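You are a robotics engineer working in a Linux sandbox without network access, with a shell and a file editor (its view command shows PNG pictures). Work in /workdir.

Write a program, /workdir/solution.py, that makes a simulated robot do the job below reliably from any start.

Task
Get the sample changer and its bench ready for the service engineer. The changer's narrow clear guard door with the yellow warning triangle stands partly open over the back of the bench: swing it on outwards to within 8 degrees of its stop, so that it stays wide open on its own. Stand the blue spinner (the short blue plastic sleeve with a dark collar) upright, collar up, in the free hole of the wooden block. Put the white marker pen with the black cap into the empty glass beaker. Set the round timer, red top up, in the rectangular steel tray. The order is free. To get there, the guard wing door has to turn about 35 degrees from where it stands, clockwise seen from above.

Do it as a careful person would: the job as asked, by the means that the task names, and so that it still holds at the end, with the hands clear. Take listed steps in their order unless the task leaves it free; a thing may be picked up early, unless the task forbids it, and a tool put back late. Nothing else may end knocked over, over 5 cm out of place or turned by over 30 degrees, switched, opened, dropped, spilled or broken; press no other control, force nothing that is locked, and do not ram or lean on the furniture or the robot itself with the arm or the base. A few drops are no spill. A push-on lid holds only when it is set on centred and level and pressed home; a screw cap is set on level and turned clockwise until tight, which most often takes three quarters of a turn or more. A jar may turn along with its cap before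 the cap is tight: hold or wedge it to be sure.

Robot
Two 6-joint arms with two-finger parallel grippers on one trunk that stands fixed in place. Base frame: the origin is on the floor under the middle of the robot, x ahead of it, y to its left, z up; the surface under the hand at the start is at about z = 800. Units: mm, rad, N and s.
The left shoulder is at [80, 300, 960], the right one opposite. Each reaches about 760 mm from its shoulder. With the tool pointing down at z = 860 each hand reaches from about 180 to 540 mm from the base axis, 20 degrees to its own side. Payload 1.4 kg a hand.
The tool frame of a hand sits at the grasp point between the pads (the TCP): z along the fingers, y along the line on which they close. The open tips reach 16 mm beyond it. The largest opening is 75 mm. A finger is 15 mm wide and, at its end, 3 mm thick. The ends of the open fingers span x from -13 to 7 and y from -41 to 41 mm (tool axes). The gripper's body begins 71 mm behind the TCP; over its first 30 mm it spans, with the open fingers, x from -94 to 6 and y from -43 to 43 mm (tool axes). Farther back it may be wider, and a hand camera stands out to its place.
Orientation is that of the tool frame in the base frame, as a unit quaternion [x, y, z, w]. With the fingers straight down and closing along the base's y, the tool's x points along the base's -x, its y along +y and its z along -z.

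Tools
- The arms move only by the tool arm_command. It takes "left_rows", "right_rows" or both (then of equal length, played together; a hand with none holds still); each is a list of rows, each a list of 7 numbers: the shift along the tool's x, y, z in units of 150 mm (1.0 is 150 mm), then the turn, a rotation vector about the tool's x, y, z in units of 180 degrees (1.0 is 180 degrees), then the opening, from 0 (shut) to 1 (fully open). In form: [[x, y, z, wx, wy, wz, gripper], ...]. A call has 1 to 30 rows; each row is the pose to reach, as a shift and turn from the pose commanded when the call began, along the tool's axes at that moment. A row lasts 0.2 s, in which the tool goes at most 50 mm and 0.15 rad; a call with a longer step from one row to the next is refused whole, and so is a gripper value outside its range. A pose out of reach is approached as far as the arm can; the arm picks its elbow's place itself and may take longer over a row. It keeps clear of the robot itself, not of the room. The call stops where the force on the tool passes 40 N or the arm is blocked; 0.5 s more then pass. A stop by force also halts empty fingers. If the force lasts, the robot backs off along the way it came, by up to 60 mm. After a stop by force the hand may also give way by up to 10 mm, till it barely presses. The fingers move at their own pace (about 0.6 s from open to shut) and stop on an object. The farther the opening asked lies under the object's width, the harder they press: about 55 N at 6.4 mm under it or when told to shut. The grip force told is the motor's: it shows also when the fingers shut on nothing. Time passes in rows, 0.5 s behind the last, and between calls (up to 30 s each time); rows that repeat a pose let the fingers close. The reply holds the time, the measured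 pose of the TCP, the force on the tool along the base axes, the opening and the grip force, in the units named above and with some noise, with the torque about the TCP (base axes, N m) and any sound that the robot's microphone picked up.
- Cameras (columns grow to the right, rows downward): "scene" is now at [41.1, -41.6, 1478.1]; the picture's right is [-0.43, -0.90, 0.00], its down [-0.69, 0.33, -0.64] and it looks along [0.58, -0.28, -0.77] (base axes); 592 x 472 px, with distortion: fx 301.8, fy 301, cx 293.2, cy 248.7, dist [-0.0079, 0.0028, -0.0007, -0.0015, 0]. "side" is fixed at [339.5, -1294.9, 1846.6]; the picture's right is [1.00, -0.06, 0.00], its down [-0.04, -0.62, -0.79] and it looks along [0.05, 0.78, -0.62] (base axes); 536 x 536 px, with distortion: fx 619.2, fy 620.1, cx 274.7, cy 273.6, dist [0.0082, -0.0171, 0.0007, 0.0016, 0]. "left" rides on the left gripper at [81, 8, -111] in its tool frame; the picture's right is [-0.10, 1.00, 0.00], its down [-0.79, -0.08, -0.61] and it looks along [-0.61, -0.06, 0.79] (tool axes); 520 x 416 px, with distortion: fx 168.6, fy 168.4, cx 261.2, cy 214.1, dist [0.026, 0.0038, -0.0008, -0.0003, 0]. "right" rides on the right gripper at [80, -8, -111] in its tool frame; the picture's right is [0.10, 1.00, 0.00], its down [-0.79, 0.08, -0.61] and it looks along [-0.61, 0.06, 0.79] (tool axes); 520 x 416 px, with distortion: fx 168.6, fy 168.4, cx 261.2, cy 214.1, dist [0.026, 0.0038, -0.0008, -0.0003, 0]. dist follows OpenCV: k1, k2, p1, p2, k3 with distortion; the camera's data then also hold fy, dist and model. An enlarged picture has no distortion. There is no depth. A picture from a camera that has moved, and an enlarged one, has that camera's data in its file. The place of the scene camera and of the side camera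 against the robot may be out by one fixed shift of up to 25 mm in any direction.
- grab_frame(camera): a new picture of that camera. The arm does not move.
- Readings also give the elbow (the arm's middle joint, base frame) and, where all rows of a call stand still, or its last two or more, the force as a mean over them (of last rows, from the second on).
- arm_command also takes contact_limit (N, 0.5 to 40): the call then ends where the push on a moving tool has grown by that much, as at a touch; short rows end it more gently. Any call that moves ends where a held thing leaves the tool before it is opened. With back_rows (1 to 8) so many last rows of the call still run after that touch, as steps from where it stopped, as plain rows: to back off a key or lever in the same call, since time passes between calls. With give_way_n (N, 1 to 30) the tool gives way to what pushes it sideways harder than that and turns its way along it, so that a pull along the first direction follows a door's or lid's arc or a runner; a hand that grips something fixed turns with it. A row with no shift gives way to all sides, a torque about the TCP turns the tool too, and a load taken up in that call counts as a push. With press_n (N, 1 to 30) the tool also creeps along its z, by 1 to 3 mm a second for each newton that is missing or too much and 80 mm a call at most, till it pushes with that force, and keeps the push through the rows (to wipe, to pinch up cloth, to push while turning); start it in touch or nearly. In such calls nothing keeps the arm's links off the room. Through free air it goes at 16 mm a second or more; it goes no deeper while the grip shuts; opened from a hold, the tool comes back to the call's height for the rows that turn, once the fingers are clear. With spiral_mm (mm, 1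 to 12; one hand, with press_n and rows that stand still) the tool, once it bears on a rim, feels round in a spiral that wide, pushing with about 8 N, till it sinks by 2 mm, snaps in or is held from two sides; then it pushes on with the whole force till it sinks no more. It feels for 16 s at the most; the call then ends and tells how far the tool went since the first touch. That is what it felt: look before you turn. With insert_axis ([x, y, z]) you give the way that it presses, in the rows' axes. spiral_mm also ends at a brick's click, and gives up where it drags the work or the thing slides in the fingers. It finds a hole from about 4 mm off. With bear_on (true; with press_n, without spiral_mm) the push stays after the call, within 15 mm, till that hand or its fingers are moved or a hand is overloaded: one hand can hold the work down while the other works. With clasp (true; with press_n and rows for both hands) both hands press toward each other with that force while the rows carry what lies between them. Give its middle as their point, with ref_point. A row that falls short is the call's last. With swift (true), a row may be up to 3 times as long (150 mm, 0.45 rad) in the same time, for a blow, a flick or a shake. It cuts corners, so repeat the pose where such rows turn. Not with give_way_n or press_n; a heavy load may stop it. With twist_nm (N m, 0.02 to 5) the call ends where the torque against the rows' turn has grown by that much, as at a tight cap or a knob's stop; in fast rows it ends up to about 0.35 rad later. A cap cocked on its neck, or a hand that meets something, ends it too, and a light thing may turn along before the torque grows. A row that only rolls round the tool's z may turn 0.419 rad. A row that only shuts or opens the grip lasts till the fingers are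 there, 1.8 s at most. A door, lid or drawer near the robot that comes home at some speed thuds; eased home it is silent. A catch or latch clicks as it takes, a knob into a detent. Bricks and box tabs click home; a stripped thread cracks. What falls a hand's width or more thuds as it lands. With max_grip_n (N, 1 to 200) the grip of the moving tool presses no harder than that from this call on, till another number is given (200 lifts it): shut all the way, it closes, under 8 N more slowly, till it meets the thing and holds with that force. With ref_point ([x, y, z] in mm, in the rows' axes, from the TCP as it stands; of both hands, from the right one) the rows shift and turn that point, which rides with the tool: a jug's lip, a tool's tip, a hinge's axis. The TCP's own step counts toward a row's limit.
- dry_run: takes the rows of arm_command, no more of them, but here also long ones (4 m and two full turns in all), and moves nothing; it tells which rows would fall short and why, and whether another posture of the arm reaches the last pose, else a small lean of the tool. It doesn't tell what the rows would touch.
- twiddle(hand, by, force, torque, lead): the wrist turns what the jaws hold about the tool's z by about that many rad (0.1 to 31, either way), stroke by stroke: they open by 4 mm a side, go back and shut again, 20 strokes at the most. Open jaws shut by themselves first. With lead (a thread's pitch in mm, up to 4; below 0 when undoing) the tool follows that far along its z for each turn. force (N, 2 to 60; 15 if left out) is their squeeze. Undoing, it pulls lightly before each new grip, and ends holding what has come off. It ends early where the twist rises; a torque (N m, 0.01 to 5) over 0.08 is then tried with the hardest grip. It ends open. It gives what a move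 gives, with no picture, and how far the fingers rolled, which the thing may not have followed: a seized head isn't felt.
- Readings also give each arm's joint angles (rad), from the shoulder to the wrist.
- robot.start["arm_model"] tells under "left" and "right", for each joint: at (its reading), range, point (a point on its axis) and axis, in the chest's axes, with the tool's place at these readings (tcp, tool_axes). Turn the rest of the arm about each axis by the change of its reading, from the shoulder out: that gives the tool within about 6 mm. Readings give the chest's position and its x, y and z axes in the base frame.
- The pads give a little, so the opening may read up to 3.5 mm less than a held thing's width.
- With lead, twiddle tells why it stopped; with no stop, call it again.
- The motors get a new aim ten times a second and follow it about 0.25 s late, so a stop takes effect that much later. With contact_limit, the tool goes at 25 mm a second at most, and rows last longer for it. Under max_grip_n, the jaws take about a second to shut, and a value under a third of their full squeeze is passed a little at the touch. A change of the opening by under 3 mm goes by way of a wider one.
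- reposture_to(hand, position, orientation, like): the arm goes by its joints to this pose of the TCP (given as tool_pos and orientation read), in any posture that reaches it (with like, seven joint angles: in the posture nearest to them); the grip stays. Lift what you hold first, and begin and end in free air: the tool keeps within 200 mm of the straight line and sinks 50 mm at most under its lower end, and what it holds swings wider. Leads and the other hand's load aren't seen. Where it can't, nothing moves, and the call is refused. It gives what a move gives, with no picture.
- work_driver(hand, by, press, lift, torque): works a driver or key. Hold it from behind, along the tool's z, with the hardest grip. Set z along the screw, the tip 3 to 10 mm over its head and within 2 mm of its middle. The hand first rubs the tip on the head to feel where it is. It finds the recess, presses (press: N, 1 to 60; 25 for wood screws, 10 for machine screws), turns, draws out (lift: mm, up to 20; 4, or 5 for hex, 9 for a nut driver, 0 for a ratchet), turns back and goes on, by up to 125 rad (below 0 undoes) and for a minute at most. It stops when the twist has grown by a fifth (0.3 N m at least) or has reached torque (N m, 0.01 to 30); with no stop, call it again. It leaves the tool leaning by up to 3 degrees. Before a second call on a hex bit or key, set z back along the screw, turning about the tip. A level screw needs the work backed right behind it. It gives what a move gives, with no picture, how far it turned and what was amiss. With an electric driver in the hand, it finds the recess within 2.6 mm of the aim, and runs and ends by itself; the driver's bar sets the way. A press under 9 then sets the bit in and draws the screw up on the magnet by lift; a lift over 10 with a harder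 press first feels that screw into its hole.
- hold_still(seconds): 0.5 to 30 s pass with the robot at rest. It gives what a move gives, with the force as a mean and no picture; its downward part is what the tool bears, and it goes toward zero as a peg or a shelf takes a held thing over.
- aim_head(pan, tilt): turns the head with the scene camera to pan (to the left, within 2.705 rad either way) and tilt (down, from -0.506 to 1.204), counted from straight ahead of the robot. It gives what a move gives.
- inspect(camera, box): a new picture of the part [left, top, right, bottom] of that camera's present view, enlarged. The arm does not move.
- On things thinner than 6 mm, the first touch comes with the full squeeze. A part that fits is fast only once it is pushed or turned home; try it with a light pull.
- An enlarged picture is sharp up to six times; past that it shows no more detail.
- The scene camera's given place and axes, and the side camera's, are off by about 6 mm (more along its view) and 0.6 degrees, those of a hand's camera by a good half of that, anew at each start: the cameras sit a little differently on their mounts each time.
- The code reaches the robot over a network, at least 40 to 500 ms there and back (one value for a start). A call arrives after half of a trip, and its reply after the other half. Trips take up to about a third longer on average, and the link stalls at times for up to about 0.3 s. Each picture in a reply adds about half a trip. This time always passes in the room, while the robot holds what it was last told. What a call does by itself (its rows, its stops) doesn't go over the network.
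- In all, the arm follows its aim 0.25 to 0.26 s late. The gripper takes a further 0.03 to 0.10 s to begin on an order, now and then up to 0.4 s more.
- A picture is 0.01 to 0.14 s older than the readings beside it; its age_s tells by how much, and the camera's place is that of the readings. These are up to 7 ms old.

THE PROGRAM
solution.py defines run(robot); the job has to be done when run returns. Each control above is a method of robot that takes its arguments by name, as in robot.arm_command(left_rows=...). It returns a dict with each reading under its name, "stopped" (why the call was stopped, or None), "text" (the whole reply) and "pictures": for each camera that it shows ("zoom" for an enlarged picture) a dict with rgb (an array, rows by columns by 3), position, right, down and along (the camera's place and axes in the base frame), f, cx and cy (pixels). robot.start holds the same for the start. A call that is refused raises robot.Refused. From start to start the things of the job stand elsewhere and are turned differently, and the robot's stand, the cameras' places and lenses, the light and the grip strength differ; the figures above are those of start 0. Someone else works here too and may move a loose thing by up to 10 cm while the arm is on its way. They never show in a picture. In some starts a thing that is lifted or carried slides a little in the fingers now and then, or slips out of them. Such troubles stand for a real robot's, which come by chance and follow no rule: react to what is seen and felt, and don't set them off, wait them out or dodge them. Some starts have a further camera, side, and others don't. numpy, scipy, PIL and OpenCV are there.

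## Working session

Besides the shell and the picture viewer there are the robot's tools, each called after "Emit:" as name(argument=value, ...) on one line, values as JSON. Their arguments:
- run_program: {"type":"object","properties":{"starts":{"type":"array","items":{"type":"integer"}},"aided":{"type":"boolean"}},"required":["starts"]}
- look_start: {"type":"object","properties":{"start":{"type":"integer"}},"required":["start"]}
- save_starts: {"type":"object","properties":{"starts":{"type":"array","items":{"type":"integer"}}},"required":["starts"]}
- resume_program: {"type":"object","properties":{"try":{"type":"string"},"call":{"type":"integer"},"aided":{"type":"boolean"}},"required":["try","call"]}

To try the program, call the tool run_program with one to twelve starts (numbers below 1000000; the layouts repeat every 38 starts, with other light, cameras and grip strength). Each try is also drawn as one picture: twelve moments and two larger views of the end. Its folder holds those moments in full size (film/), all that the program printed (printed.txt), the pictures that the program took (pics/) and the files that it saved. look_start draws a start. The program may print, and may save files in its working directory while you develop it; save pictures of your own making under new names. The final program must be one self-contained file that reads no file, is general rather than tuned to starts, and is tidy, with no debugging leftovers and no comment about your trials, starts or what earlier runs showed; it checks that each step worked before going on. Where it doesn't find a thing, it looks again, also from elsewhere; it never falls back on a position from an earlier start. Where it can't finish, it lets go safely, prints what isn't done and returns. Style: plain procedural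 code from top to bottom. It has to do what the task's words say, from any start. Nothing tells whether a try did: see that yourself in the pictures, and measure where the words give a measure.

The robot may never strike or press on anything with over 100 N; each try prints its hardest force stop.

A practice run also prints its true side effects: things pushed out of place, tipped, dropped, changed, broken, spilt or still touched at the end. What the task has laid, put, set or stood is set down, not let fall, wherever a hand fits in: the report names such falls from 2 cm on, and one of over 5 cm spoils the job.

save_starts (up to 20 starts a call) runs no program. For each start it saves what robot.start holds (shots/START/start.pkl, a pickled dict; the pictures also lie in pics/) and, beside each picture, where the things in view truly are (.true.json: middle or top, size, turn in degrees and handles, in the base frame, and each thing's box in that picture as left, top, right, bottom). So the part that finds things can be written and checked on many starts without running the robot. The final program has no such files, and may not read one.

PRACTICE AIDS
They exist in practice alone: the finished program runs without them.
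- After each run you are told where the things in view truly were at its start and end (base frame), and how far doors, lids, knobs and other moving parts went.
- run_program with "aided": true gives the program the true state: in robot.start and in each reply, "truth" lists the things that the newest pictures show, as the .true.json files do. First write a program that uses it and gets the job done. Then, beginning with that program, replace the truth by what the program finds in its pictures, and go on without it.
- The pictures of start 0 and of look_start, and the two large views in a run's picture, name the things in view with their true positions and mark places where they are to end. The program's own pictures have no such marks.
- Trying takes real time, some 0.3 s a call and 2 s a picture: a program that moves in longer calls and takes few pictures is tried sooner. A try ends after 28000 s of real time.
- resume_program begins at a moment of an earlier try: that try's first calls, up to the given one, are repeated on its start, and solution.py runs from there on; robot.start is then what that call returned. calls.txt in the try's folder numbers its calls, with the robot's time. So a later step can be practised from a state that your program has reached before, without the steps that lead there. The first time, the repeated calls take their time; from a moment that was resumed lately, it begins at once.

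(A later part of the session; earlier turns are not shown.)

```bash
cd /workdir && cat src/c_arms.py src/d_plan.py
```

```text
# ---------------------------------------------------------------- the arms

WRIST = np.array([-44.0, 0.0, -166.6])
UPPER_ARM, FOREARM, WRIST_LINK, ELBOW_SET = 264.0, 252.2, 74.0, 0.24
LOW = np.array([-2.4, -1.53, 0.04, -1.53, -1.53, -2.05])
HIGH = np.array([2.4, 2.05, 3.05, 1.53, 1.53, 2.05])
DRAWN_IN = [-0.3, 1.7, 1.2, 0.0, 0.0]
OPEN = 75.0

state = {}
things = {}


class Trouble(Exception):
    """A step did not go as planned."""


def tool(toward, tilt=0.0):
    """Tool axes with the camera's side toward an azimuth and the fingers down, leaning to that side by tilt."""
    return rot("ZY", toward + np.pi, np.pi + tilt)


def shoulder(hand):
    return np.array([60.0, 300.0 * SIDE[hand], 960.0])


def joints(hand, p, R):
    """The joint angles for a tool pose, and how far they are from the nearest stop."""
    wrist = p + R @ WRIST - shoulder(hand)
    pan = azimuth(wrist)
    M = rot("Z", -pan) @ R
    pitch = np.arctan2(M[0, 2], M[2, 2]) % (2 * np.pi)
    out, up = norm(wrist[:2]) - 20 - WRIST_LINK * np.sin(pitch), wrist[2] - WRIST_LINK * np.cos(pitch)
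    bend = np.arccos(np.clip((out ** 2 + up ** 2 - UPPER_ARM ** 2 - FOREARM ** 2) / (2 * UPPER_ARM * FOREARM), -1, 1))
    lift = np.arctan2(out, up) - np.arctan2(FOREARM * np.sin(bend), UPPER_ARM + FOREARM * np.cos(bend))
    q = np.array([pan, lift, bend + ELBOW_SET, pitch - lift - bend - ELBOW_SET,
                  -np.arcsin(np.clip(M[1, 2], -1, 1)), np.arctan2(M[1, 0], M[1, 1])])
    return q, min((q - LOW).min(), (HIGH - q).min(), bend - 0.25)


def chain(hand, q):
    """The tool pose for joint angles."""
    links = np.array([20, UPPER_ARM, FOREARM, WRIST_LINK])
    slopes = np.array([np.pi / 2, q[1], q[1] + q[2] - ELBOW_SET, sum(q[1:4])])
    R = rot("ZYXZ", q[0], slopes[3], q[4], q[5])
    return shoulder(hand) + links @ np.sin(slopes) * heading(q[0]) + links @ np.cos(slopes) * UP - R @ WRIST, R


def pose(hand):
    now = state["now"]
    return np.array(now[hand + "_tool_pos"], float), Rotation.from_quat(now[hand + "_orientation"]).as_matrix()


def attempt(label, step, *args):
    """Run a step and tell whether it went through."""
    try:
        step(*args)
    except (Trouble, state["robot"].Refused) as trouble:
        print(f"{label}: {trouble}")
        return False
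    return True


def holding(hand):
    return hand in state["held"] and state["now"][hand + "_opening"] > 8


def rows(hand, path):
    """Rows from the measured pose, so that each move also makes up for what the soft joints left undone."""
    (p0, R0), turn, found = pose(hand), np.zeros(3), []
    for p, R in path:
        short = to_rotvec(R0.T @ R)
        turn = min(short, short - 2 * np.pi * unit(short), key=lambda way: norm(way - turn))
        found.append([*(R0.T @ (p - p0) / 150), *(turn / np.pi), state["grip"][hand] / OPEN])
    return {hand + "_rows": found}


def in_reach(hand, path):
    some = [path[i] for i in np.unique(np.linspace(len(path) - 1, 0, 20).astype(int))]
    try:
        return "fall short" not in state["robot"].dry_run(**rows(hand, some))["text"]
    except state["robot"].Refused:
        return False


def follow(hand, path, **options):
    """Move through a list of poses. With a contact limit, tells whether a touch ended the move."""
    for first in range(0, len(path), 25):
        part, held = line(pose(hand), path[first], 40.0, 0.14) + path[first + 1:first + 25], holding(hand)
        state["now"] = state["robot"].arm_command(**rows(hand, part), **options)
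        log_move(hand, part, options)  #D
        if held and not holding(hand):
            raise Trouble("it slipped from the fingers")
        if state["now"]["stopped"] and "contact_limit" in options:
            return True
        if state["now"]["stopped"]:
            raise Trouble(state["now"]["stopped"])
        if "out of reach" in state["now"]["text"] and norm(pose(hand)[0] - part[-1][0]) > 20:
            raise Trouble("the arm fell short")
    return False


def line(start, end, step=25.0, turn_step=0.09):
    (p0, R0), (p1, R1) = start, end
    turn = to_rotvec(R0.T @ R1)
    count = int(max(1, np.ceil(norm(p1 - p0) / step), np.ceil(norm(turn) / turn_step)))
    return [(p0 + share * (p1 - p0), R0 @ from_rotvec(share * turn)) for share in np.arange(1, count + 1) / count]


def swing(hand, q0, q1):
    """Poses along an even turn of all joints."""
    trial = [chain(hand, q) for q in np.linspace(q0, q1, 11)]
    count = 10 * max(max(norm(b[0] - a[0]) / 30, norm(b[1] - a[1]) / 0.13) for a, b in zip(trial, trial[1:]))
    return [chain(hand, q) for q in np.linspace(q0, q1, int(count) + 2)[1:]]


def glide(hand, p, R, step=25.0, **options):
    return follow(hand, line(pose(hand), (p, R), step), **options)


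def settle(hand, p, R, within=1.5, step=15.0):
    """Go to a pose in free air, correcting until the readings are there."""
    for _ in range(6):
        glide(hand, p, R, step)
        if norm(state["now"][hand + "_ft_force"]) > 24:
            raise Trouble("the hand met something")
        at, axes = pose(hand)
        if norm((at - p) * [1, 1, 0.6]) < within and norm(to_rotvec(axes.T @ R)) < 0.01 * (1 + within):
            break


def nudge(hand, shift, step=15.0):
    p, R = pose(hand)
    settle(hand, p + shift, R, 6.0, step)


def set_grip(hand, opening):
    state["grip"][hand] = opening
    follow(hand, [pose(hand)] * 4, **({"max_grip_n": 200} if opening else {}))


# ---------------------------------------------------------------- choosing grasps and ways

# Upright obstacles in each thing's level frame: middle x, y, half length, half width, rounding, height.
# The row stands for the racks and the gauge that flank the block.
OUTLINES = {
    "timer": [(0, 0, 0, 0, 32, 58)],
    "tipped timer": [(28, 0, 28, 31, 0, 62)],
    "spinner": [(37, 0, 27, 0, 13, 26)],
    "pen": [(67, 0, 59, 0, 10, 20)],
    "beaker": [(0, 0, 0, 0, 39, 96)],
    "filled beaker": [(0, 0, 0, 0, 55, 140)],
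    "tray": [(0, 62, 97, 0, 4, 26), (0, -62, 97, 0, 4, 26), (97, 0, 0, 62, 4, 26), (-97, 0, 0, 62, 4, 26)],
    "block": [(0, 0, 116, 26, 0, 57), (-22, 0, 68, 0, 13, 81)],
    "filled block": [(90, 0, 0, 0, 13, 81)],
    "row": [(-280, -15, 122, 26, 0, 71), (-280, -15, 100, 0, 8, 190), (210, 10, 0, 0, 37, 30),
            (210, 10, 0, 0, 20, 133), (405, 40, 93, 49, 0, 68), (0, 210, 300, 70, 0, 45)],
}
OWN_BODY = [(0, 0, 1, 0, 155, 380, 10, 875), (60, 300, 1, 0, 0, 0, 55, 1000), (60, -300, 1, 0, 0, 0, 55, 1000)]
RODS = ("spinner", "pen", "tipped timer")
# Spheres that cover each carried thing: height along its axis, radius.
BULK = {"timer": [(28, 36)], "tipped timer": [(28, 38)], "spinner": [(8, 9), (30, 10), (60, 13)],
        "pen": [(s, 10) for s in range(8, 135, 20)]}
# Where the tool grips: how far along the thing's axis, and how far above that point.
GRIP_AT = {"timer": (53.0, -31.0), "tipped timer": (20.0, 0.0), "spinner": (68.0, 7.0), "pen": (118.0, 10.0)}
GRIP_OPENING = {"timer": OPEN, "tipped timer": OPEN, "spinner": 44.0, "pen": 38.0}
LOOSE_OPENING = {"timer": OPEN, "tipped timer": OPEN, "spinner": 38.0, "pen": 36.0}
WAY_IN = {"timer": 60.0, "tipped timer": 50.0, "spinner": 90.0, "pen": 120.0}
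# A rod can be stood up only when the camera looks down it to its lower end and the fingers lean that way.
ROD_TILT, LEAN = 0.52, 0.24
# A grasp is the hand's turn against the thing, its tilt, and its lean to one side.
FINAL_GRASPS = {"timer": [(turn, tilt, 0.0) for turn in circle(24) for tilt in (0.0, -0.3)],
                "tipped timer": [(0.0, 0.65, 0.0)], "spinner": [(0.0, ROD_TILT, 0.0)], "pen": [(0.0, ROD_TILT, 0.0)]}
SHIFT_GRASPS = [(turn, tilt, lean) for turn in (0.0, np.pi) for tilt in (0.0, -0.3, 0.3, -0.5)
                for lean in (0.0, -0.3, 0.3)]
HOMES = {"timer": "tray", "tipped timer": "tray", "spinner": "block", "pen": "beaker"}


def hand_spheres(opening):
    """Spheres (x, y, z, radius) in the tool frame that cover the fingers, the body and the camera."""
    fingers = [(x, side * (opening / 2 + thick), z, 0) for side in (-1, 1)
               for z, back, thick in ((16, -8, 3), (0, -25, 6), (-20, -45, 10), (-35, -57, 18), (-50, -70, 27),
                                      (-68, -94, 27)) for x in np.linspace(back, 7, 5)]
    body = [(x, y, z, 0) for x in np.linspace(-94, 6, 5) for y in (-43, -15, 15, 43) for z in (-71, -101)]
    wrist = [(-44, 0, z, 33) for z in (-120, -150, -180, -210)]
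    camera = [(x, 0, -135, 10) for x in (0, 20, 40, 60)] + [(88, 0, -128, 32)]
    return np.array(fingers + body + wrist + camera, float)


def thing_spheres(name, thing):
    return np.array([[*point(thing, [0, 0, s]), radius] for s, radius in BULK[name]])


def placed(spheres, p, R):
    return np.c_[p + spheres[:, :3] @ R.T, spheres[:, 3]]


def obstacles(*but):
    """Rows of middle x, y, cosine and sine of the turn, half length, half width, rounding and top."""
    found = list(OWN_BODY)
    for name, thing in things.items():
        if name in OUTLINES and name not in but:
            R = rot("Z", azimuth(thing["R"][:, 2 if name in RODS else 0]))
            found += [[*(thing["p"] + R @ [x, y, 0])[:2], *R[:2, 0], a, b, r, BENCH + height]
                      for x, y, a, b, r, height in OUTLINES[name]]
    return np.array(found)


def clearance(spheres, around):
    x, y, cos, sin, a, b, rounding, top = around.T
    dx, dy = spheres[:, :1] - x, spheres[:, 1:2] - y
    beside = np.hypot(np.maximum(np.abs(dx * cos + dy * sin) - a, 0), np.maximum(np.abs(dy * cos - dx * sin) - b, 0))
    beside, above = beside - rounding, spheres[:, 2:3] - top
    gaps = np.hypot(np.maximum(beside, 0), np.maximum(above, 0)) + np.minimum(np.maximum(beside, above), 0)
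    return float((gaps - spheres[:, 3:]).min())


def hover(hand, p, R):
    """The pose to look at a grasp from: above it, and leaning less where the wrist needs that."""
    return max(((p + 90 * UP, R @ rot("Y", -back)) for back in (0.0, 0.3)), key=lambda at: min(joints(hand, *at)[1], 0.2))


def ease(hand, p, R, spheres, around, way_in):
    """How freely a hand comes down to a pose: 1 is roomy, below 0 it meets a thing or a joint's stop."""
    reach = (min(joints(hand, p + h * UP, R)[1] for h in (0, way_in)) - 0.06) / 0.2
    if reach < 0:
        return reach - 1
    room = (clearance(placed(spheres, p, R), around) - 3) / 22
    return min(reach, room, 1) * (1 + 0.04 * (min(reach, 3) + np.clip(room, 0, 2)))


def grasp_pose(name, thing, grasp):
    (along, above), (turn, tilt, lean) = GRIP_AT[name], grasp
    toward = turn if name == "timer" else azimuth(-thing["R"][:, 2]) + turn
    aside = from_rotvec(lean * heading(toward))
    return point(thing, [0, 0, along]) + above * aside @ UP, aside @ tool(toward, tilt)


def stand(held, foot, axis, R):
    """The tool pose, turned as little as may be from R, that stands a held thing at foot along axis."""
    R = turn_between(R @ held["R"][:, 2], axis) @ R
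    return foot - R @ held["p"], R


def final_pose(name, held, toward):
    """The tool pose with the held thing in its place and the camera's side toward an azimuth."""
    if name == "timer":
        return stand(held, things["tray"]["p"] + 2 * UP, UP, tool(toward))
    R = tool(toward, ROD_TILT - np.pi / 2)
    if name == "spinner":
        return stand(held, point(things["block"], HOLE_AT) - HOLE_DEPTH * UP, UP, R)
    return stand(held, things[HOMES[name]]["p"] + 6 * UP + 12 * heading(toward), rot("ZY", toward, -LEAN)[:, 2], R)


def placings(name, hand, held):
    """The ways to bring a held thing to its place, best first, as (ease, azimuth of the camera's side)."""
    spheres, around = hand_spheres(LOOSE_OPENING[name]), obstacles(name)
    spheres = spheres[spheres[:, 2] < (20 if name == "timer" else -10)]
    return sorted(((ease(hand, *final_pose(name, held, toward), spheres, around, WAY_IN[name]), toward)
                   for toward in circle(48)), reverse=True)


def plans(name):
    """Ways to go on with a thing, best first, as (ease, hand, grasp, spot).

    With no spot, the grasp serves to put the thing in its place. Else the thing is
    to be laid down at the spot first, where a grasp that serves is easier.
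    """
    thing, spheres, around = things[name], hand_spheres(GRIP_OPENING[name]), obstacles(name)
    placing = {(hand, tilt): placings(name, hand, relative(thing, *grasp_pose(name, thing, (0, tilt, 0))))[0][0]
               for hand in SIDE for tilt in {grasp[1] for grasp in FINAL_GRASPS[name]}}

    def grasp_ease(where, hand, grasp):
        p, R = grasp_pose(name, where, grasp)
        score = ease(hand, p, R, spheres, around, 40.0)
        if score < 0 or joints(hand, *hover(hand, p, R))[1] < 0.08:
            return -1
        return score * (1 - 1.5 * abs(grasp[2])) * (1 - 1.3 * min(grasp[1], 0) ** 2)

    def direct(where, grasps):
        return [(min(grasp_ease(where, hand, grasp), placing[hand, grasp[1]]), hand, grasp, None)
                for hand in SIDE for grasp in grasps if placing[hand, grasp[1]] > 0]

    found = direct(thing, FINAL_GRASPS[name])
    if max([plan[0] for plan in found], default=-1) < 0.45:
        grasps = FINAL_GRASPS[name][::3] if name == "timer" else SHIFT_GRASPS
        holds = [(grasp_ease(thing, hand, grasp), hand, grasp) for hand in SIDE for grasp in grasps]
        holds = sorted((hold for hold in holds if hold[0] > 0), reverse=True)[:8]
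        for cost, spot in spots(name, thing):
            room = (clearance(thing_spheres(name, spot), around) - 10) / 22
            then = max([plan[0] for plan in direct(spot, FINAL_GRASPS[name][::5])], default=-1) if room > 0 else -1
            found += [((0.55 - cost) * first * min(room, then, grasp_ease(spot, hand, grasp)), hand, grasp, spot)
                      for first, hand, grasp in holds if then > 0]
    return sorted((plan for plan in found if plan[0] > 0), key=lambda plan: -plan[0])


def spots(name, thing):
    """Poses on the bench that a thing might be laid down in, each with a small cost for the way there."""
    grip = point(thing, [0, 0, GRIP_AT[name][0]])
    for x in things["row"]["p"][0] - np.array([130, 170, 210, 250]):
        for y in grip[1] + np.array([0, -50, 50, -110, 110, -180, 180]):
            for angle in [0.0] if name == "timer" else wrap(circle(18)):
                R = rot("Z", angle)
                spot = dict(thing, p=[x, y, grip[2]] + R @ (thing["p"] - grip), R=R @ thing["R"])
                if spot["p"][0] > things["row"]["p"][0] - 300:
                    yield 0.0005 * np.hypot(x - grip[0], y - grip[1]) + 0.03 * abs(angle), spot


def ways(hand, start, goal, spheres, around):
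    """Ways between two poses, the lowest clear one first: straight up, across by the joints, straight down."""
    ends = []
    for p, R in (start, goal):
        raised = [(h, (p + h * UP, R), *joints(hand, p + h * UP, R)) for h in (0, 25, 50, 80, 120, 170)]
        ends.append([(h, at, q) for h, at, q, margin in raised if margin > 0.04 or h == 0])
    found = []
    for h0, a, q0 in ends[0]:
        for h1, b, q1 in ends[1]:
            swept = np.vstack([placed(spheres, *chain(hand, q)) for q in np.linspace(q0, q1, 20)])
            room = min(clearance(swept, around), (swept[:, 2] - swept[:, 3]).min() - BENCH + 3)
            if room > 0:
                found.append((min(room, 28) - 0.02 * (h0 + h1), (h0, a, q0), (h1, b, q1)))
    for room, (h0, a, q0), (h1, b, q1) in sorted(found, key=lambda way: -way[0])[:8]:
        log("way room %.0f lift %.0f %.0f" % (room, h0, h1))  #D
        yield [line(start, a) if h0 else [], swing(hand, q0, q1), line(b, goal) if h1 else []]


def moving_spheres(hand):
    load = [thing_spheres(state["in hand"], state["held"][hand])] if holding(hand) else []
    return np.vstack([hand_spheres(state["now"][hand + "_opening"]), *load])


def travel(hand, p, R):
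    for up, across, down in ways(hand, pose(hand), (p, R), moving_spheres(hand), obstacles()):
        if in_reach(hand, up + across + down):
            if up:
                settle(hand, *up[-1], 6.0, 25.0)
            follow(hand, across)
            follow(hand, down)
            return
    raise Trouble("no clear way")


def parked(hand):
    """The posture with the arm drawn in and turned aside, out of the head camera's sight of the bench."""
    return np.array([1.7 * SIDE[hand], *DRAWN_IN])
```

```bash
cd /workdir && sed -n 1,330p src/e_steps.py
```

```text
# ---------------------------------------------------------------- looking

FINDERS = {"block": find_block, "timer": find_timer, "tipped timer": find_tipped_timer, "tray": find_tray,
           "spinner": find_spinner, "pen": find_pen, "beaker": find_beaker}
MIDDLE = {"block": 28, "timer": 40, "tipped timer": 40, "tray": 12, "spinner": 37, "pen": 67, "beaker": 70}
VIEW_RADIUS = {"block": 190, "timer": 120, "tipped timer": 120, "tray": 200, "spinner": 110, "pen": 135, "beaker": 135}
SHAPES = {"timer": TIMER, "tipped timer": TIMER, "spinner": SPINNER, "pen": PEN}
HEAD_AIM = (-0.15, 0.92)
SLIDE = 14.0


def middle_of(name, thing):
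    return point(thing, [0, 0, MIDDLE[name]])


def corrected(pic, camera):
    """A picture with what has been learnt about its camera's true place."""
    shift = state["shift"][camera] if camera == "scene" else pose(camera)[1] @ state["shift"][camera]
    log_pic(pic, camera, shift)  #D
    return dict(pic, position=np.array(pic["position"], float) + shift, camera=camera)


def grab(camera):
    return corrected(state["robot"].grab_frame(camera=camera)["pictures"][camera], camera)


def zoom(camera, place, radius):
    """An enlarged picture of what lies within a radius of a place."""
    view = state["view"][camera]
    if camera != "scene":
        p, R = pose(camera)
        place = R.T @ (place - p)
    place = place - state["shift"][camera]
    size = np.array(view["rgb"].shape[1::-1], float)
    half = size * np.clip(radius * view["f"] / max((place - view["position"]) @ view["along"], 30) / size[0], 1 / 12, 0.49)
    centre = np.clip(project(view, place), half + 1, size - half - 1)
    box = [float(v) for v in (*(centre - half), *(centre + half))]
    return corrected(state["robot"].inspect(camera=camera, box=box)["pictures"]["zoom"], camera)


def calibrate_hand_camera(hand):
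    """The open fingers in the picture show how the camera sits on its mount."""
    view = state["view"][hand] = reframed(state["now"]["pictures"][hand], *pose(hand))
    fingers = fit([view], FINGERS, {"p": np.zeros(3), "R": np.eye(3)}, 5, 0, reach=7)
    state["shift"][hand] = -fingers["p"] * (fingers["score"] > 0.3 and state["now"][hand + "_opening"] > OPEN - 2)
    log("mount", hand, fingers["p"], fingers["score"])  #D


def aim_head(pan, tilt):
    state["now"] = state["robot"].aim_head(pan=pan, tilt=tilt)
    state["view"]["scene"] = state["robot"].grab_frame(camera="scene")["pictures"]["scene"]
    return corrected(state["view"]["scene"], "scene")


def recentre(shift):
    """Move the head camera's assumed place, and with it all that it has seen."""
    state["shift"]["scene"] = state["shift"]["scene"] + shift
    for name, thing in things.items():
        things[name] = dict(thing, p=thing["p"] + shift)


def agree(hand, shift):
    """Note what it takes to make the head camera agree with an arm, whose readings have errors of their own."""
    recentre(shift)
    state["agreed"][hand] = state["shift"]["scene"]


def suit(hand):
    """Recentre for the arm that works next; for one that is not known yet, halfway to the other."""
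    known = state["agreed"]
    recentre((known.get(hand, sum(known.values()) / 2) - state["shift"]["scene"]) * [1, 1, 0])


def look_near(name, place, half=70):
    thing = FINDERS[name](zoom("scene", place, VIEW_RADIUS[name] + half - 70), place, half + MIDDLE[name] + 60 * (name == "block"))
    if thing and name == "block":
        thing["drop"] = thing["p"][2] - BENCH
        thing["p"] = on_bench(thing["p"])
        if thing["R"][:, 0] @ things.get("row", thing)["R"][:, 0] < 0:
            thing["R"] = thing["R"] @ rot("Z", np.pi)
    return thing


def find_row():
    """The block marks the back of the work space, and standing on the bench it shows the camera's true height."""
    for pan, tilt in (HEAD_AIM, (0.15, 0.85), (-0.45, 0.85)):
        rough = find_block(aim_head(pan, tilt), [520, 0], [250, 500])
        block = rough and look_near("block", middle_of("block", rough))
        if block:
            state["shift"]["scene"] = -block["drop"] * UP
            things["block"] = things["row"] = block
            log("row", block)  #D
            return True
    return False


def search(names):
    """Look over the whole work space in enlarged tiles, then closely at what seems to be each thing."""
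    tiles = [on_bench(things["row"]["p"] + [-180, y, 0]) for y in (190, -130, -450)]
    tiles = [(zoom("scene", centre, 300), centre) for centre in tiles]
    for name in names:
        rough = [FINDERS[name](pic, centre, [300 if name == "block" else 190, 220]) for pic, centre in tiles]
        for guess in sorted(filter(None, rough), key=lambda thing: -thing["score"]):
            thing = look_near(name, middle_of(name, guess), 40)
            if thing:
                things[name] = thing
                break


def survey(*names):
    """Find things with the head camera: where they last were, else anywhere, else with the head turned aside."""
    for name in names:
        thing = name in things and look_near(name, middle_of(name, things.pop(name)))
        if thing:
            things[name] = thing
    for aside in (0.0, 0.35, -0.35):
        missing = [name for name in names if name not in things]
        if missing:
            if aside:
                aim_head(HEAD_AIM[0] + aside, HEAD_AIM[1] + 0.1)
            search(missing)
            if aside:
                aim_head(*HEAD_AIM)
    log_things(names)  #D


def in_hand(name, hand, pic):
    """Measure how the held thing lies between the fingers. Tells whether that is about as it was thought to lie.

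    That it slid or turned there needs clear proof.
    """
    held, view = state["held"][hand], reframed(pic, *pose(hand))
    grip_point, found = [0, 0, GRIP_AT[name][0]], []
    pinch = point(held, grip_point)
    turns = [(sign * turn, 0) for turn in np.arange(0.15, 1.3 if name in RODS else 0.4, 0.15) for sign in (-1, 1)]
    for turn, slid in [(0, 0), (0, 10), (0, 20), (0, 30), *turns]:
        R = rot("Y", turn)
        guess = {"p": pinch + R @ (held["p"] - pinch) - slid * held["R"][:, 2], "R": R @ held["R"]}
        thing = fit([view], SHAPES[name], guess, (8, 1.5, 8), (0.03, 0.05, 0.03))
        near = norm(point(thing, grip_point) - pinch) < 16 + 1.5 * slid
        found.append(dict(thing, score=near * thing["score"] - 0.1 * bool(turn or slid)))
        if found[0]["score"] > 0.85:
            break
    thing = best_of(found, 0.36)
    state["held"][hand] = thing or held
    log("in hand", name, pinch, np.degrees(np.arcsin(held["R"][0, 2])), "->", point(state["held"][hand], grip_point), np.degrees(np.arcsin(state["held"][hand]["R"][:2, 2])), [found[0]["score"], max(r["score"] for r in found)])  #D
    return bool(thing) and norm(point(thing, grip_point) - pinch) < SLIDE and thing["R"][:, 2] @ held["R"][:, 2] > 0.99


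# ---------------------------------------------------------------- moving things

WIDTHS = {"timer": (54, 67), "tipped timer": (54, 67), "spinner": (12, 29), "pen": (11, 24)}


def draw_in(hand):
    """Leave the start pose: up first, as the fingers may stand in or beside something."""
    p, R = pose(hand)
    for out in (0, 25, 50, 75):
        via = p + out * heading(azimuth(p - shoulder(hand)))
        way = [line((p, R), (via, R))] * (out > 0) + [line((via, R), (via + 105 * UP, R))]
        if in_reach(hand, sum(way, [])):
            for part in way:
                follow(hand, part)
            break
    q = joints(hand, *pose(hand))[0]
    follow(hand, swing(hand, q, [q[0], *DRAWN_IN]))
    follow(hand, swing(hand, [q[0], *DRAWN_IN], parked(hand)))


def park(hand):
    if norm(joints(hand, *pose(hand))[0] - parked(hand)) > 0.3:
        travel(hand, *chain(hand, parked(hand)))


def lower(hand, direction, most):
    """Feel the way along a direction until the held thing bears on something. Tells how far it went."""
    start, R = pose(hand)
    state["now"] = state["robot"].arm_command(**rows(hand, [(start, R)] * int(most / 3.2 + 4)), press_n=3,
                                              insert_axis=[float(v) for v in R.T @ direction])
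    log_move(hand, [(start + most * direction, R)], "press", True)  #D
    if not holding(hand):
        raise Trouble("it slipped from the fingers")
    return float((pose(hand)[0] - start) @ direction)


def find_from_above(name, hand):
    """Find a thing with the hand camera. Where not all of it shows, its shape is tried round its expected place."""
    thing, place = things[name], middle_of(name, things[name])
    pic = zoom(hand, place, 130)
    guesses = [dict(thing, p=thing["p"] + [x, y, z]) for x in (-16, 0, 16) for y in (-16, 0, 16) for z in (-12, 0, 12)]
    return (FINDERS[name](pic, place, 60 + MIDDLE[name])
            or best_of([fit([pic], SHAPES[name], guess, *looseness(pic)) for guess in guesses], 0.58))


def pick(name, hand, grasp):
    """Come over a thing, line up on it by the hand camera, grip it and lift it.

    If it is far from where it was seen, the head camera first tells whether it was moved or the cameras disagree.
    """
    set_grip(hand, OPEN)
    travel(hand, *hover(hand, *grasp_pose(name, things[name], grasp)))
    seen = find_from_above(name, hand)
    if not seen:
        raise Trouble("it is not where it was seen")
    grip_point = [0, 0, GRIP_AT[name][0]]
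    shift = (point(seen, grip_point) - point(things[name], grip_point)) * [1, 1, 0]
    log("far", name, seen, "shift", shift)  #D
    if norm(shift) > (28 if hand in state["agreed"] else 16):
        park(hand)
        survey(name)
        shift = (point(seen, grip_point) - point(things.get(name, seen), grip_point)) * [1, 1, 0]
        agree(hand, shift * (norm(shift) < 50))
        return False
    agree(hand, shift)
    state["grip"][hand] = GRIP_OPENING[name]
    for height in (70, 62) if "timer" in name else (40, 32):
        p, R = grasp_pose(name, seen, grasp)
        settle(hand, p + height * UP, R, 2.5)
        again = fit([zoom(hand, middle_of(name, seen), 60 if name != "pen" else 100)], SHAPES[name], seen, 8, (0.03, 0.03, 0.1))
        log("near", name, again, grasp_pose(name, again, grasp)[0] - p)  #D
        if again["score"] < 0.28:
            raise Trouble("it is not where it was seen")
        seen = again
    p, R = grasp_pose(name, seen, grasp)
    settle(hand, p, R, 2.5 if "timer" in name else 2.0, 10.0)
    log_grasp(name, hand)  #D
    held = relative(seen, *pose(hand))
    set_grip(hand, 0.0)
    if not WIDTHS[name][0] < state["now"][hand + "_opening"] < WIDTHS[name][1]:
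        raise Trouble("the grip missed")
    pinch = point(held, grip_point)
    R = turn_between(held["R"][:, 2], unit(held["R"][:, 2] * [1, 0, 1]))
    state["held"][hand] = {"p": pinch * [1, 0, 1] + R @ (held["p"] - pinch), "R": R @ held["R"]}
    state.update({"in hand": name, "taken from": pose(hand)})
    things.pop(name)
    nudge(hand, 40 * UP)
    in_hand(name, hand, grab(hand))
    if norm(point(state["held"][hand], grip_point) - pinch) > SLIDE:
        set_down(name, hand)
        raise Trouble("it slid in the fingers")
    return True


def let_go(name, hand, away):
    """Open just enough and draw back by the given steps."""
    things[name] = absolute(state["held"].pop(hand), *pose(hand))
    set_grip(hand, LOOSE_OPENING[name])
    for step in away:
        nudge(hand, step)


def sag(name, hand, R):
    """How far a rod that hangs askew has its grip from where that will be once it lies flat, its foot staying put."""
    axis = R @ state["held"][hand]["R"][:, 2]
    return GRIP_AT[name][0] * (axis - unit(axis * [1, 1, 0])) * (name in RODS and axis[2] > 0.25)


def set_down(name, hand):
    """Lower the held thing until it bears. A rod that then stands on its foot is eased flat with a light grip."""
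    for _ in range(4):
        if lower(hand, -UP, 80) < 50:
            break
    p, R = pose(hand)
    if sag(name, hand, R).any():
        rod, length = absolute(state["held"][hand], p, R), GRIP_AT[name][0]
        axis, flat = rod["R"][:, 2], unit(unit(rod["R"][:, 2] * [1, 1, 0]) + 0.12 * UP)
        arc = [p + length * (unit(axis + share * (flat - axis)) - axis) for share in np.linspace(0, 1, 12)]
        follow(hand, [(at, R) for at in arc], max_grip_n=6, contact_limit=15)
        state["held"][hand] = relative(dict(rod, R=turn_between(axis, flat) @ rod["R"]), *pose(hand))
    let_go(name, hand, [50 * UP])


def lay_down(name, hand, p, R):
    """Set the held thing down so that the tool ends at about this pose, leaning less if the wrist needs that."""
    above = [(p + sag(name, hand, axes) + 40 * UP, axes) for axes in (R @ rot("Y", -back) for back in (0.0, 0.2, 0.4))]
    above = max(above, key=lambda at: min(joints(hand, *at)[1], 0.05))
    travel(hand, *above)
    settle(hand, *above, 4)
    set_down(name, hand)


def go_over(name, hand, above, behind):
    """Carry the held thing to above its place, and behind it if there is room, for the hand camera to see both.

    Gives the azimuth of the camera's side.
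    """
    for score, toward in placings(name, hand, state["held"][hand])[:6]:
        p, R = final_pose(name, state["held"][hand], toward)
        for back in (behind, behind / 2, 0):
            at = p + above * UP + back * heading(toward)
            room = clearance(placed(moving_spheres(hand), at, R), obstacles())
            log("placing", score, np.degrees(wrap(toward - np.pi)), back, room)  #D
            if score > 0 and room > 10 and joints(hand, at, R)[1] > 0.05 and in_reach(hand, [(at, R)]):
                travel(hand, at, R)
                return toward
    raise Trouble("there is no room at its place")


def confirm(home, seen):
    """Whether the hand camera found a thing's place where it was expected. If it has been moved, note where to."""
    log("confirm", home, seen and (seen["p"] - things[home]["p"], seen["R"][:, 2] * 57.3, seen["score"]))  #D
    if not seen:
        raise Trouble(f"the {home} is not where it was seen")
    moved = norm((middle_of(home, seen) - things[home]["p"])[:2]) > 28
    if moved:
        things[home] = {"p": on_bench(middle_of(home, seen)), "R": rot("Z", azimuth(seen["R"][:, 0]))}
    return not moved


def place_timer(hand):
    go_over("timer", hand, 60, 0)
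    pic = grab(hand)
    in_hand("timer", hand, pic)
    tray = find_tray(pic, things["tray"]["p"], 120)
    if not confirm("tray", tray):
        return False
    settle(hand, *stand(state["held"][hand], tray["p"] + 45 * UP, UP, pose(hand)[1]), 3)
    lower(hand, -UP, 80)
    in_hand("timer", hand, grab(hand))
    foot = absolute(state["held"][hand], *pose(hand))["p"]
    log("foot", foot)  #D
    if foot[2] > BENCH + TRAY_HEIGHT - 4:
        nudge(hand, 30 * UP)
        return False
    let_go("timer", hand, [70 * UP])
    return True


def right_timer(hand):
    """Stand a timer that lay on its side in the tray. It is let go on the edge of its base, all but upright."""
```

```bash
cd /workdir && sed -n 330,600p src/e_steps.py; cat build.py ed.py L S; cat src/debug.py 2>/dev/null || cat debug.py
```

```text
    """Stand a timer that lay on its side in the tray. It is let go on the edge of its base, all but upright."""
    go_over("tipped timer", hand, 50, 0)
    lower(hand, -UP, 80)
    let_go("tipped timer", hand, [70 * unit(UP - pose(hand)[1][:, 2])])
    return True


def steer_down(hand, hole, aside):
    """Bring the sleeve's tip down to the hole, both seen in one picture. Gives the tip's height, or None if it is off.

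    The tool sinks at every step, since the joints lose motion when they reverse.
    """
    for height in (30, 21, 14, 9, 5, 2, None):
        tip = absolute(state["held"][hand], *pose(hand))["p"]
        pic = zoom(hand, (hole["p"] + tip) / 2 + 25 * UP, 75)
        if not in_hand("spinner", hand, pic):
            return None
        rod = absolute(state["held"][hand], *pose(hand))
        seen = fit([pic], [("dark", lathe((HOLE_RADIUS, 0)))], hole, 5, 0, reach=5)
        if seen["score"] > 0.5:
            hole = seen
        gap = relative(rod, hole["p"] + aside, hole["R"])["p"]
        log("hole", hole["p"], seen["score"], "gap", gap, relative(rod, hole["p"], hole["R"])["R"][:2, 2] * 57.3)  #D
        log_insert(hand)  #D
        if seen["score"] < 0.3:
            return None
        if gap[2] < 8 and norm(gap[:2]) < (0.9 if height else 2.0):
            return gap[2]
        if height:
            axis = hole["R"][:, 2] if height > 12 and norm(rod["R"][:, 2] - hole["R"][:, 2]) > 0.025 else rod["R"][:, 2]
            foot = point(hole, [0, 0, min(height, gap[2])]) + aside
            glide(hand, *stand(state["held"][hand], foot, axis, pose(hand)[1]), 4.0)
    return None


def place_spinner(hand):
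    """The camera judges distance least well, so after a miss the aim shifts along its line of sight."""
    toward = go_over("spinner", hand, HOLE_DEPTH + 55, 45)
    wide = grab(hand)
    block = find_block_by_hole(wide, things["block"])
    if not in_hand("spinner", hand, wide) or not confirm("block", block):
        return False
    hole, axis = {"p": point(block, HOLE_AT), "R": block["R"]}, block["R"][:, 2]
    settle(hand, *stand(state["held"][hand], point(hole, [0, 0, 42]), axis, pose(hand)[1]), 1.5)
    height = steer_down(hand, hole, -(0.7, 3.7, -2.3, 6.5)[state["misses"] % 4] * heading(toward))
    depth = -15.0 if height is None else lower(hand, -axis, HOLE_DEPTH + 25) - height
    if 10 < depth < HOLE_DEPTH - 5:
        depth += lower(hand, -axis, HOLE_DEPTH)
    log("depth", depth)  #D
    if depth < HOLE_DEPTH - 16:
        state["misses"] += height is not None
        nudge(hand, (depth + 40) * axis, 8.0)
        return False
    let_go("spinner", hand, [30 * unit(UP - pose(hand)[1][:, 2]), 30 * UP])
    return True


def place_pen(hand):
    """Line the pen's foot up over the rim, both seen by the hand camera, then stand it on the bottom."""
    toward = go_over("pen", hand, 125, 70)
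    place = things["beaker"]["p"] + BEAKER_HEIGHT * UP
    pic = zoom(hand, place + 30 * UP, 120)
    if not in_hand("pen", hand, pic):
        return False
    beaker = find_beaker(pic, place, 60) or find_beaker(grab(hand), place, 150)
    if not confirm("beaker", beaker):
        return False
    axis = rot("ZY", toward, -LEAN)[:, 2]
    rim = point(beaker, [0, 0, BEAKER_HEIGHT]) - 9 * heading(toward)
    p, R = stand(state["held"][hand], rim, axis, pose(hand)[1])
    settle(hand, p + 22 * axis, R, 2.5)
    glide(hand, p - 62 * axis, R, 8.0, contact_limit=20)
    lower(hand, -axis, 45)
    depth = (p - pose(hand)[0]) @ axis
    log("depth", depth)  #D
    if depth < BEAKER_HEIGHT - 35:
        glide(hand, p + 25 * axis, R, 10.0)
        return False
    let_go("pen", hand, [40 * unit(UP - R[:, 2])])
    return True


PLACERS = {"timer": place_timer, "tipped timer": right_timer, "spinner": place_spinner, "pen": place_pen}


def move(name, hand, grasp, spot):
    """Take a thing to its place, or to the spot from where that is easier."""
    things["spot"] = spot or things[name]
    suit(hand)
    if not pick(name, hand, grasp):
        return
    if spot:
        lay_down(name, hand, *grasp_pose(name, things["spot"], grasp))
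    elif not any(PLACERS[name](hand) for _ in range(5)):
        raise Trouble("it did not go into its place")


def in_place(name):
    """Look with the head camera, the arms being out of the way, whether a thing is in its place."""
    home = HOMES[name]
    survey(home)
    if home not in things:
        return False
    if name == "timer":
        things.pop("tipped timer", None)
        survey(name)
        if name not in things:
            survey("tipped timer")
            return False
        timer = relative(things[name], things[home]["p"], things[home]["R"])
        return (np.abs(timer["p"][:2]) < TRAY_HALF - 30).all() and timer["R"][2, 2] > 0.97
    if name == "spinner":
        done = spinner_in_block(zoom("scene", point(things[home], HOLE_AT), 100), things[home])
    else:
        done = pen_in_beaker(zoom("scene", middle_of(home, things[home]), 135), things[home])
    if done:
        things["filled " + home] = things[home]
        things.pop(name, None)
    else:
        things.pop("filled " + home, None)
        survey(name)
    return done


def back_off(name, hand):
    """After trouble, lay down what is still held, if possible where it was taken from, and rise clear."""
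    for _ in range(3):
        if holding(hand) and not attempt(name, lay_down, name, hand, *state["taken from"]):
            attempt(name, glide, hand, pose(hand)[0] + 30 * UP, pose(hand)[1])
    if holding(hand):
        attempt(name, set_down, name, hand)
    if state["grip"][hand] == 0:
        state["held"].pop(hand, None)
        attempt(name, set_grip, hand, GRIP_OPENING[name])
    attempt(name, nudge, hand, 45 * UP)


def retire(hand):
    """Park an arm, if need be after rising out of a tight place."""
    for _ in range(3):
        if attempt(hand + " arm", park, hand):
            return
        attempt(hand + " arm", glide, hand, pose(hand)[0] + 50 * UP, pose(hand)[1])


def put_things_away():
    """Go on with whatever is easiest until all is in place. Gives the names of the things that are not.

    The pen comes last if it can, as it stands out of the beaker and into the hand's way.
    """
    idle, names = 0, ("timer", "spinner", "pen")
    for _ in range(20):
        left = [name for name in names if not in_place(name)]
        options = [(score - 0.2 * state["setbacks"].count((name, hand, grasp)) - 1.5 * (name == "pen"),
                    name, hand, grasp, spot)
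                   for name in (*left, "tipped timer") if name in things and HOMES[name] in things
                   for score, hand, grasp, spot in plans(name)]
        idle = 0 if options else idle + 1
        if not left or idle == 3:
            return left
        if options:
            log("plan", max(options, key=lambda option: option[0]))  #D
            _, name, hand, grasp, spot = max(options, key=lambda option: option[0])
            if not attempt(name, move, name, hand, grasp, spot):
                state["setbacks"].append((name, hand, grasp))
                back_off(name, hand)
            retire(hand)
    return [name for name in names if not in_place(name)]


# ---------------------------------------------------------------- the door

DOOR_TURN = np.radians(35)


def door_pose(door, turned, toward, clear=0.0, back=0.0):
    """The tool level and rolled, the flat side of its shut fingers behind the door's free edge."""
    corner = door["p"] + rot("Z", -turned) @ door["R"] @ DOOR_CORNER
    left = heading(toward + np.pi / 2)
    return corner + (22 - back) * heading(toward) - (7 + clear) * left, np.c_[left, UP, heading(toward)]


def push_door(hand, door, rest):
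    """Reach in behind the door and lead it round its hinge until it meets its stop, then draw back."""
    def margin(toward):
        return min(joints(hand, *door_pose(door, turned, toward, clear))[1] for turned, clear in ((0, 35), (0, 0), (rest, 0)))

    toward = max(np.radians(np.arange(24, 0, -3)), key=lambda toward: min(margin(toward), 0.15))
    log("door", np.degrees(toward), margin(toward))  #D
    set_grip(hand, 1.0)
    travel(hand, *door_pose(door, 0, toward, 35, 90))
    settle(hand, *door_pose(door, 0, toward, 35, 90), 4)
    try:
        glide(hand, *door_pose(door, 0, toward, 35), 10.0)
        glide(hand, *door_pose(door, 0, toward), 6.0)
        near_stop = max(rest - 0.15, 0)
        follow(hand, [door_pose(door, turned, toward) for turned in np.arange(0, near_stop, 0.025)])
        follow(hand, [door_pose(door, turned, toward) for turned in np.arange(near_stop, rest + 0.14, 0.015)],
               contact_limit=12)
    finally:
        p, R = pose(hand)
        glide(hand, p - 25 * R[:, 0], R, 8.0)
        nudge(hand, -100 * R[:, 2])


def look_for_door():
    place = things["row"]["p"] + [220, -50, 150]
    for pan, tilt in ((0, 0), (0.15, -0.25), (-0.15, -0.25)):
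        if pan:
            aim_head(azimuth(place) + pan, HEAD_AIM[1] + tilt)
        door = find_door(zoom("scene", place, 280), place, 200)
        if door:
            return door
    return None


def open_door(hand):
    """Push and look, until the door has turned far enough. After a push that missed it, reach in farther."""
    suit(hand)
    first = door = look_for_door()
    log("door", door)  #D
    turned = deeper = 0.0
    for _ in range(5 if door else 0):
        attempt("door", push_door, hand, dict(door, p=point(door, [-deeper, 0, 0])), DOOR_TURN - turned)
        retire(hand)
        door = door_about(zoom("scene", point(door, DOOR_SIGN), 240), np.zeros(3), first["p"], 3.0)
        before, turned = turned, wrap(azimuth(first["R"][:, 0]) - azimuth(door["R"][:, 0]))
        deeper += 10 * (abs(turned - before) < 0.03)
        log("door", door, np.degrees(turned))  #D
        if turned > DOOR_TURN - np.radians(4.5):
            return True
    return False


# ---------------------------------------------------------------- the job

def run(robot):
    things.clear()
    state.clear()
    state.update({"robot": robot, "now": robot.start, "grip": dict.fromkeys(SIDE, OPEN), "view": {},
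                  "shift": {"scene": np.zeros(3)}, "agreed": {}, "held": {}, "misses": 0, "setbacks": []})
    log_start(robot)  #D
    for hand in SIDE:
        calibrate_hand_camera(hand)
    for hand in SIDE:
        if not attempt(hand + " arm", draw_in, hand):
            retire(hand)
    if not find_row():
        print("Not done: the bench's things were not found.")
        return
    survey("timer", "tray", "spinner", "pen", "beaker")
    left = put_things_away()
    if not open_door("right"):
        left.append("door")
    print("Not done: " + ", ".join(left) if left else "All done.")
import glob,sys,re
s=''.join(open(f).read() for f in sorted(glob.glob('/workdir/src/*.py')))
if 'final' in sys.argv: s=''.join(l for l in s.splitlines(True) if not l.rstrip().endswith('#D'))
else: s+=open('/workdir/debug.py').read()+(open('/workdir/hooks.py').read() if 'hooks' in sys.argv else '')
open('/workdir/solution.py','w').write(s)
compile(s,'solution.py','exec')
print(len(s.splitlines()),'lines')
def sub(f,a,b,n=1):
    f='/workdir/src/'+[x for x in __import__('os').listdir('/workdir/src') if x.startswith(f)][0]
    s=open(f).read(); assert s.count(a)>=1,(f,a); open(f,'w').write(s.replace(a,b) if n==0 else s.replace(a,b,n))
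def between(f,a,b,new):
    f='/workdir/src/'+[x for x in __import__('os').listdir('/workdir/src') if x.startswith(f)][0]
    s=open(f).read(); i=s.index(a); j=s.index(b,i+1) if b else len(s); open(f,'w').write(s[:i]+new+s[j:])
#!/bin/bash
# L RUN START [pattern] : compact log
f=$(ls -d /workdir/runs/$(printf %03d $1)_start$2)/log.txt
if [ -z "$3" ]; then grep -v "^    #" $f | grep -v "way room" | cut -c1-210; else sed -n "$3p" $f | cut -c1-210; fi
#!/bin/bash
# S RUN [START] : key lines
for d in $(ls -d /workdir/runs/$(printf %03d $1)_start${2:-*}); do echo "== $d"; grep -E "^!!|plan|confirm|depth|foot|door .*\} [0-9]" $d/log.txt | sed -E 's/ x \[[^]]*\] z \[[^]]*\] s [0-9.]*//; s/\] +\[[^]]*\] /] /' | cut -c1-110; done


# ---- development only
import pickle, traceback, builtins
LINES = []


def note(*a):
    LINES.append(" ".join(str(x) for x in a))


def print(*a):
    note("!!", *a); builtins.print(*[str(x)[-600:] if "Traceback" in str(x) else str(x)[:110] for x in a])


DBG = {"pics": [], "truth": {}, "calls": 0}
np.set_printoptions(precision=1, suppress=True, linewidth=220)


def fmt(x):
    if isinstance(x, dict) and "p" in x:
        return "{p %s x %s z %s s %.2f}" % (x["p"], x["R"][:, 0] * 57.3, x["R"][:, 2] * 57.3, x.get("score", 0))
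    if isinstance(x, (float, np.floating)): return "%.2f" % x
    if isinstance(x, (list, tuple)): return "(" + " ".join(fmt(v) for v in x) + ")"
    return str(x)


def log(*a):
    note("[%d %.0f]" % (DBG["calls"], state["now"]["time"]), *[fmt(x) for x in a])


def log_move(hand, part, options, full=False):
    n = state["now"]; p, R = pose(hand)
    note("    #%d mv %s n%d to %s err %s rot %.1f F %s open %.1f %s %s" % (DBG["calls"], hand[0], len(part), part[-1][0], p - part[-1][0], 57.3 * norm(to_rotvec(R.T @ part[-1][1])),
          np.array(n[hand + "_ft_force"]), n[hand + "_opening"], options or "", n["stopped"] or ""))
    extra = [l for l in n["text"].split("\n") if not l.startswith(("left_", "right_", "chest", "time", "head")) and "joints allow" not in l]
    if extra: note("       ", extra)


def log_pic(pic, camera, shift):
    DBG["pics"].append(dict(call=DBG["calls"], camera=camera, shift=shift, pose=None if camera == "scene" else pose(camera), things=dict(things), held=(state.get("in hand"), state["held"].get(camera)), truth=dict(DBG["truth"])))


NAMES = {"timer": "kitchen timer", "tipped timer": "kitchen timer", "tray": "parts tray", "spinner": "spare spinner", "pen": "marker pen", "beaker": "lab beaker"}


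def log_things(names):
    for n in names:
        t = DBG["truth"].get(NAMES.get(n)); c = things.get(n)
        log("seen", n, c, "err", None if not (t and c) else (middle_of(n, c) - t["centre"])[:2])


def log_grasp(name, hand):
    t = DBG["truth"].get(NAMES[name])
    log("grasp", name, pose(hand)[0], "truth", t and t["centre"])


def log_extra(hand):
    grab(hand)


def log_insert(hand):
    t = DBG["truth"].get("spare spinner"); h = DBG["truth"].get("free spinner block hole")
    if t and h: log("truth spinner", np.array(t["centre"]) - h["top"], t["tilt"], t["yaw"], t["foot_top_z"])


class Spy:
    def __init__(self, robot): self.r = robot; self.Refused = robot.Refused; self.start = robot.start
    def __getattr__(self, k):
        def call(**a):
            DBG["calls"] += 1
            r = getattr(self.r, k)(**a)
            for t in r.get("truth") or []: DBG["truth"][t["name"]] = t
            if k == "dry_run" and "fall short" in r["text"]: note("    dry:", r["text"][:300])
            return r
        return call


def log_start(robot):
    DBG.update(pics=[], truth={t["name"]: t for t in robot.start.get("truth") or []}, calls=0)
    state["robot"] = Spy(robot)


_run = run


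def run(robot):
    try:
        _run(robot)
    except Exception:
        print(traceback.format_exc())
    pickle.dump(DBG["pics"], open("dbg.pkl", "wb"))
    open("log.txt", "w").write("\n".join(LINES) + "\n"); LINES.clear()
```

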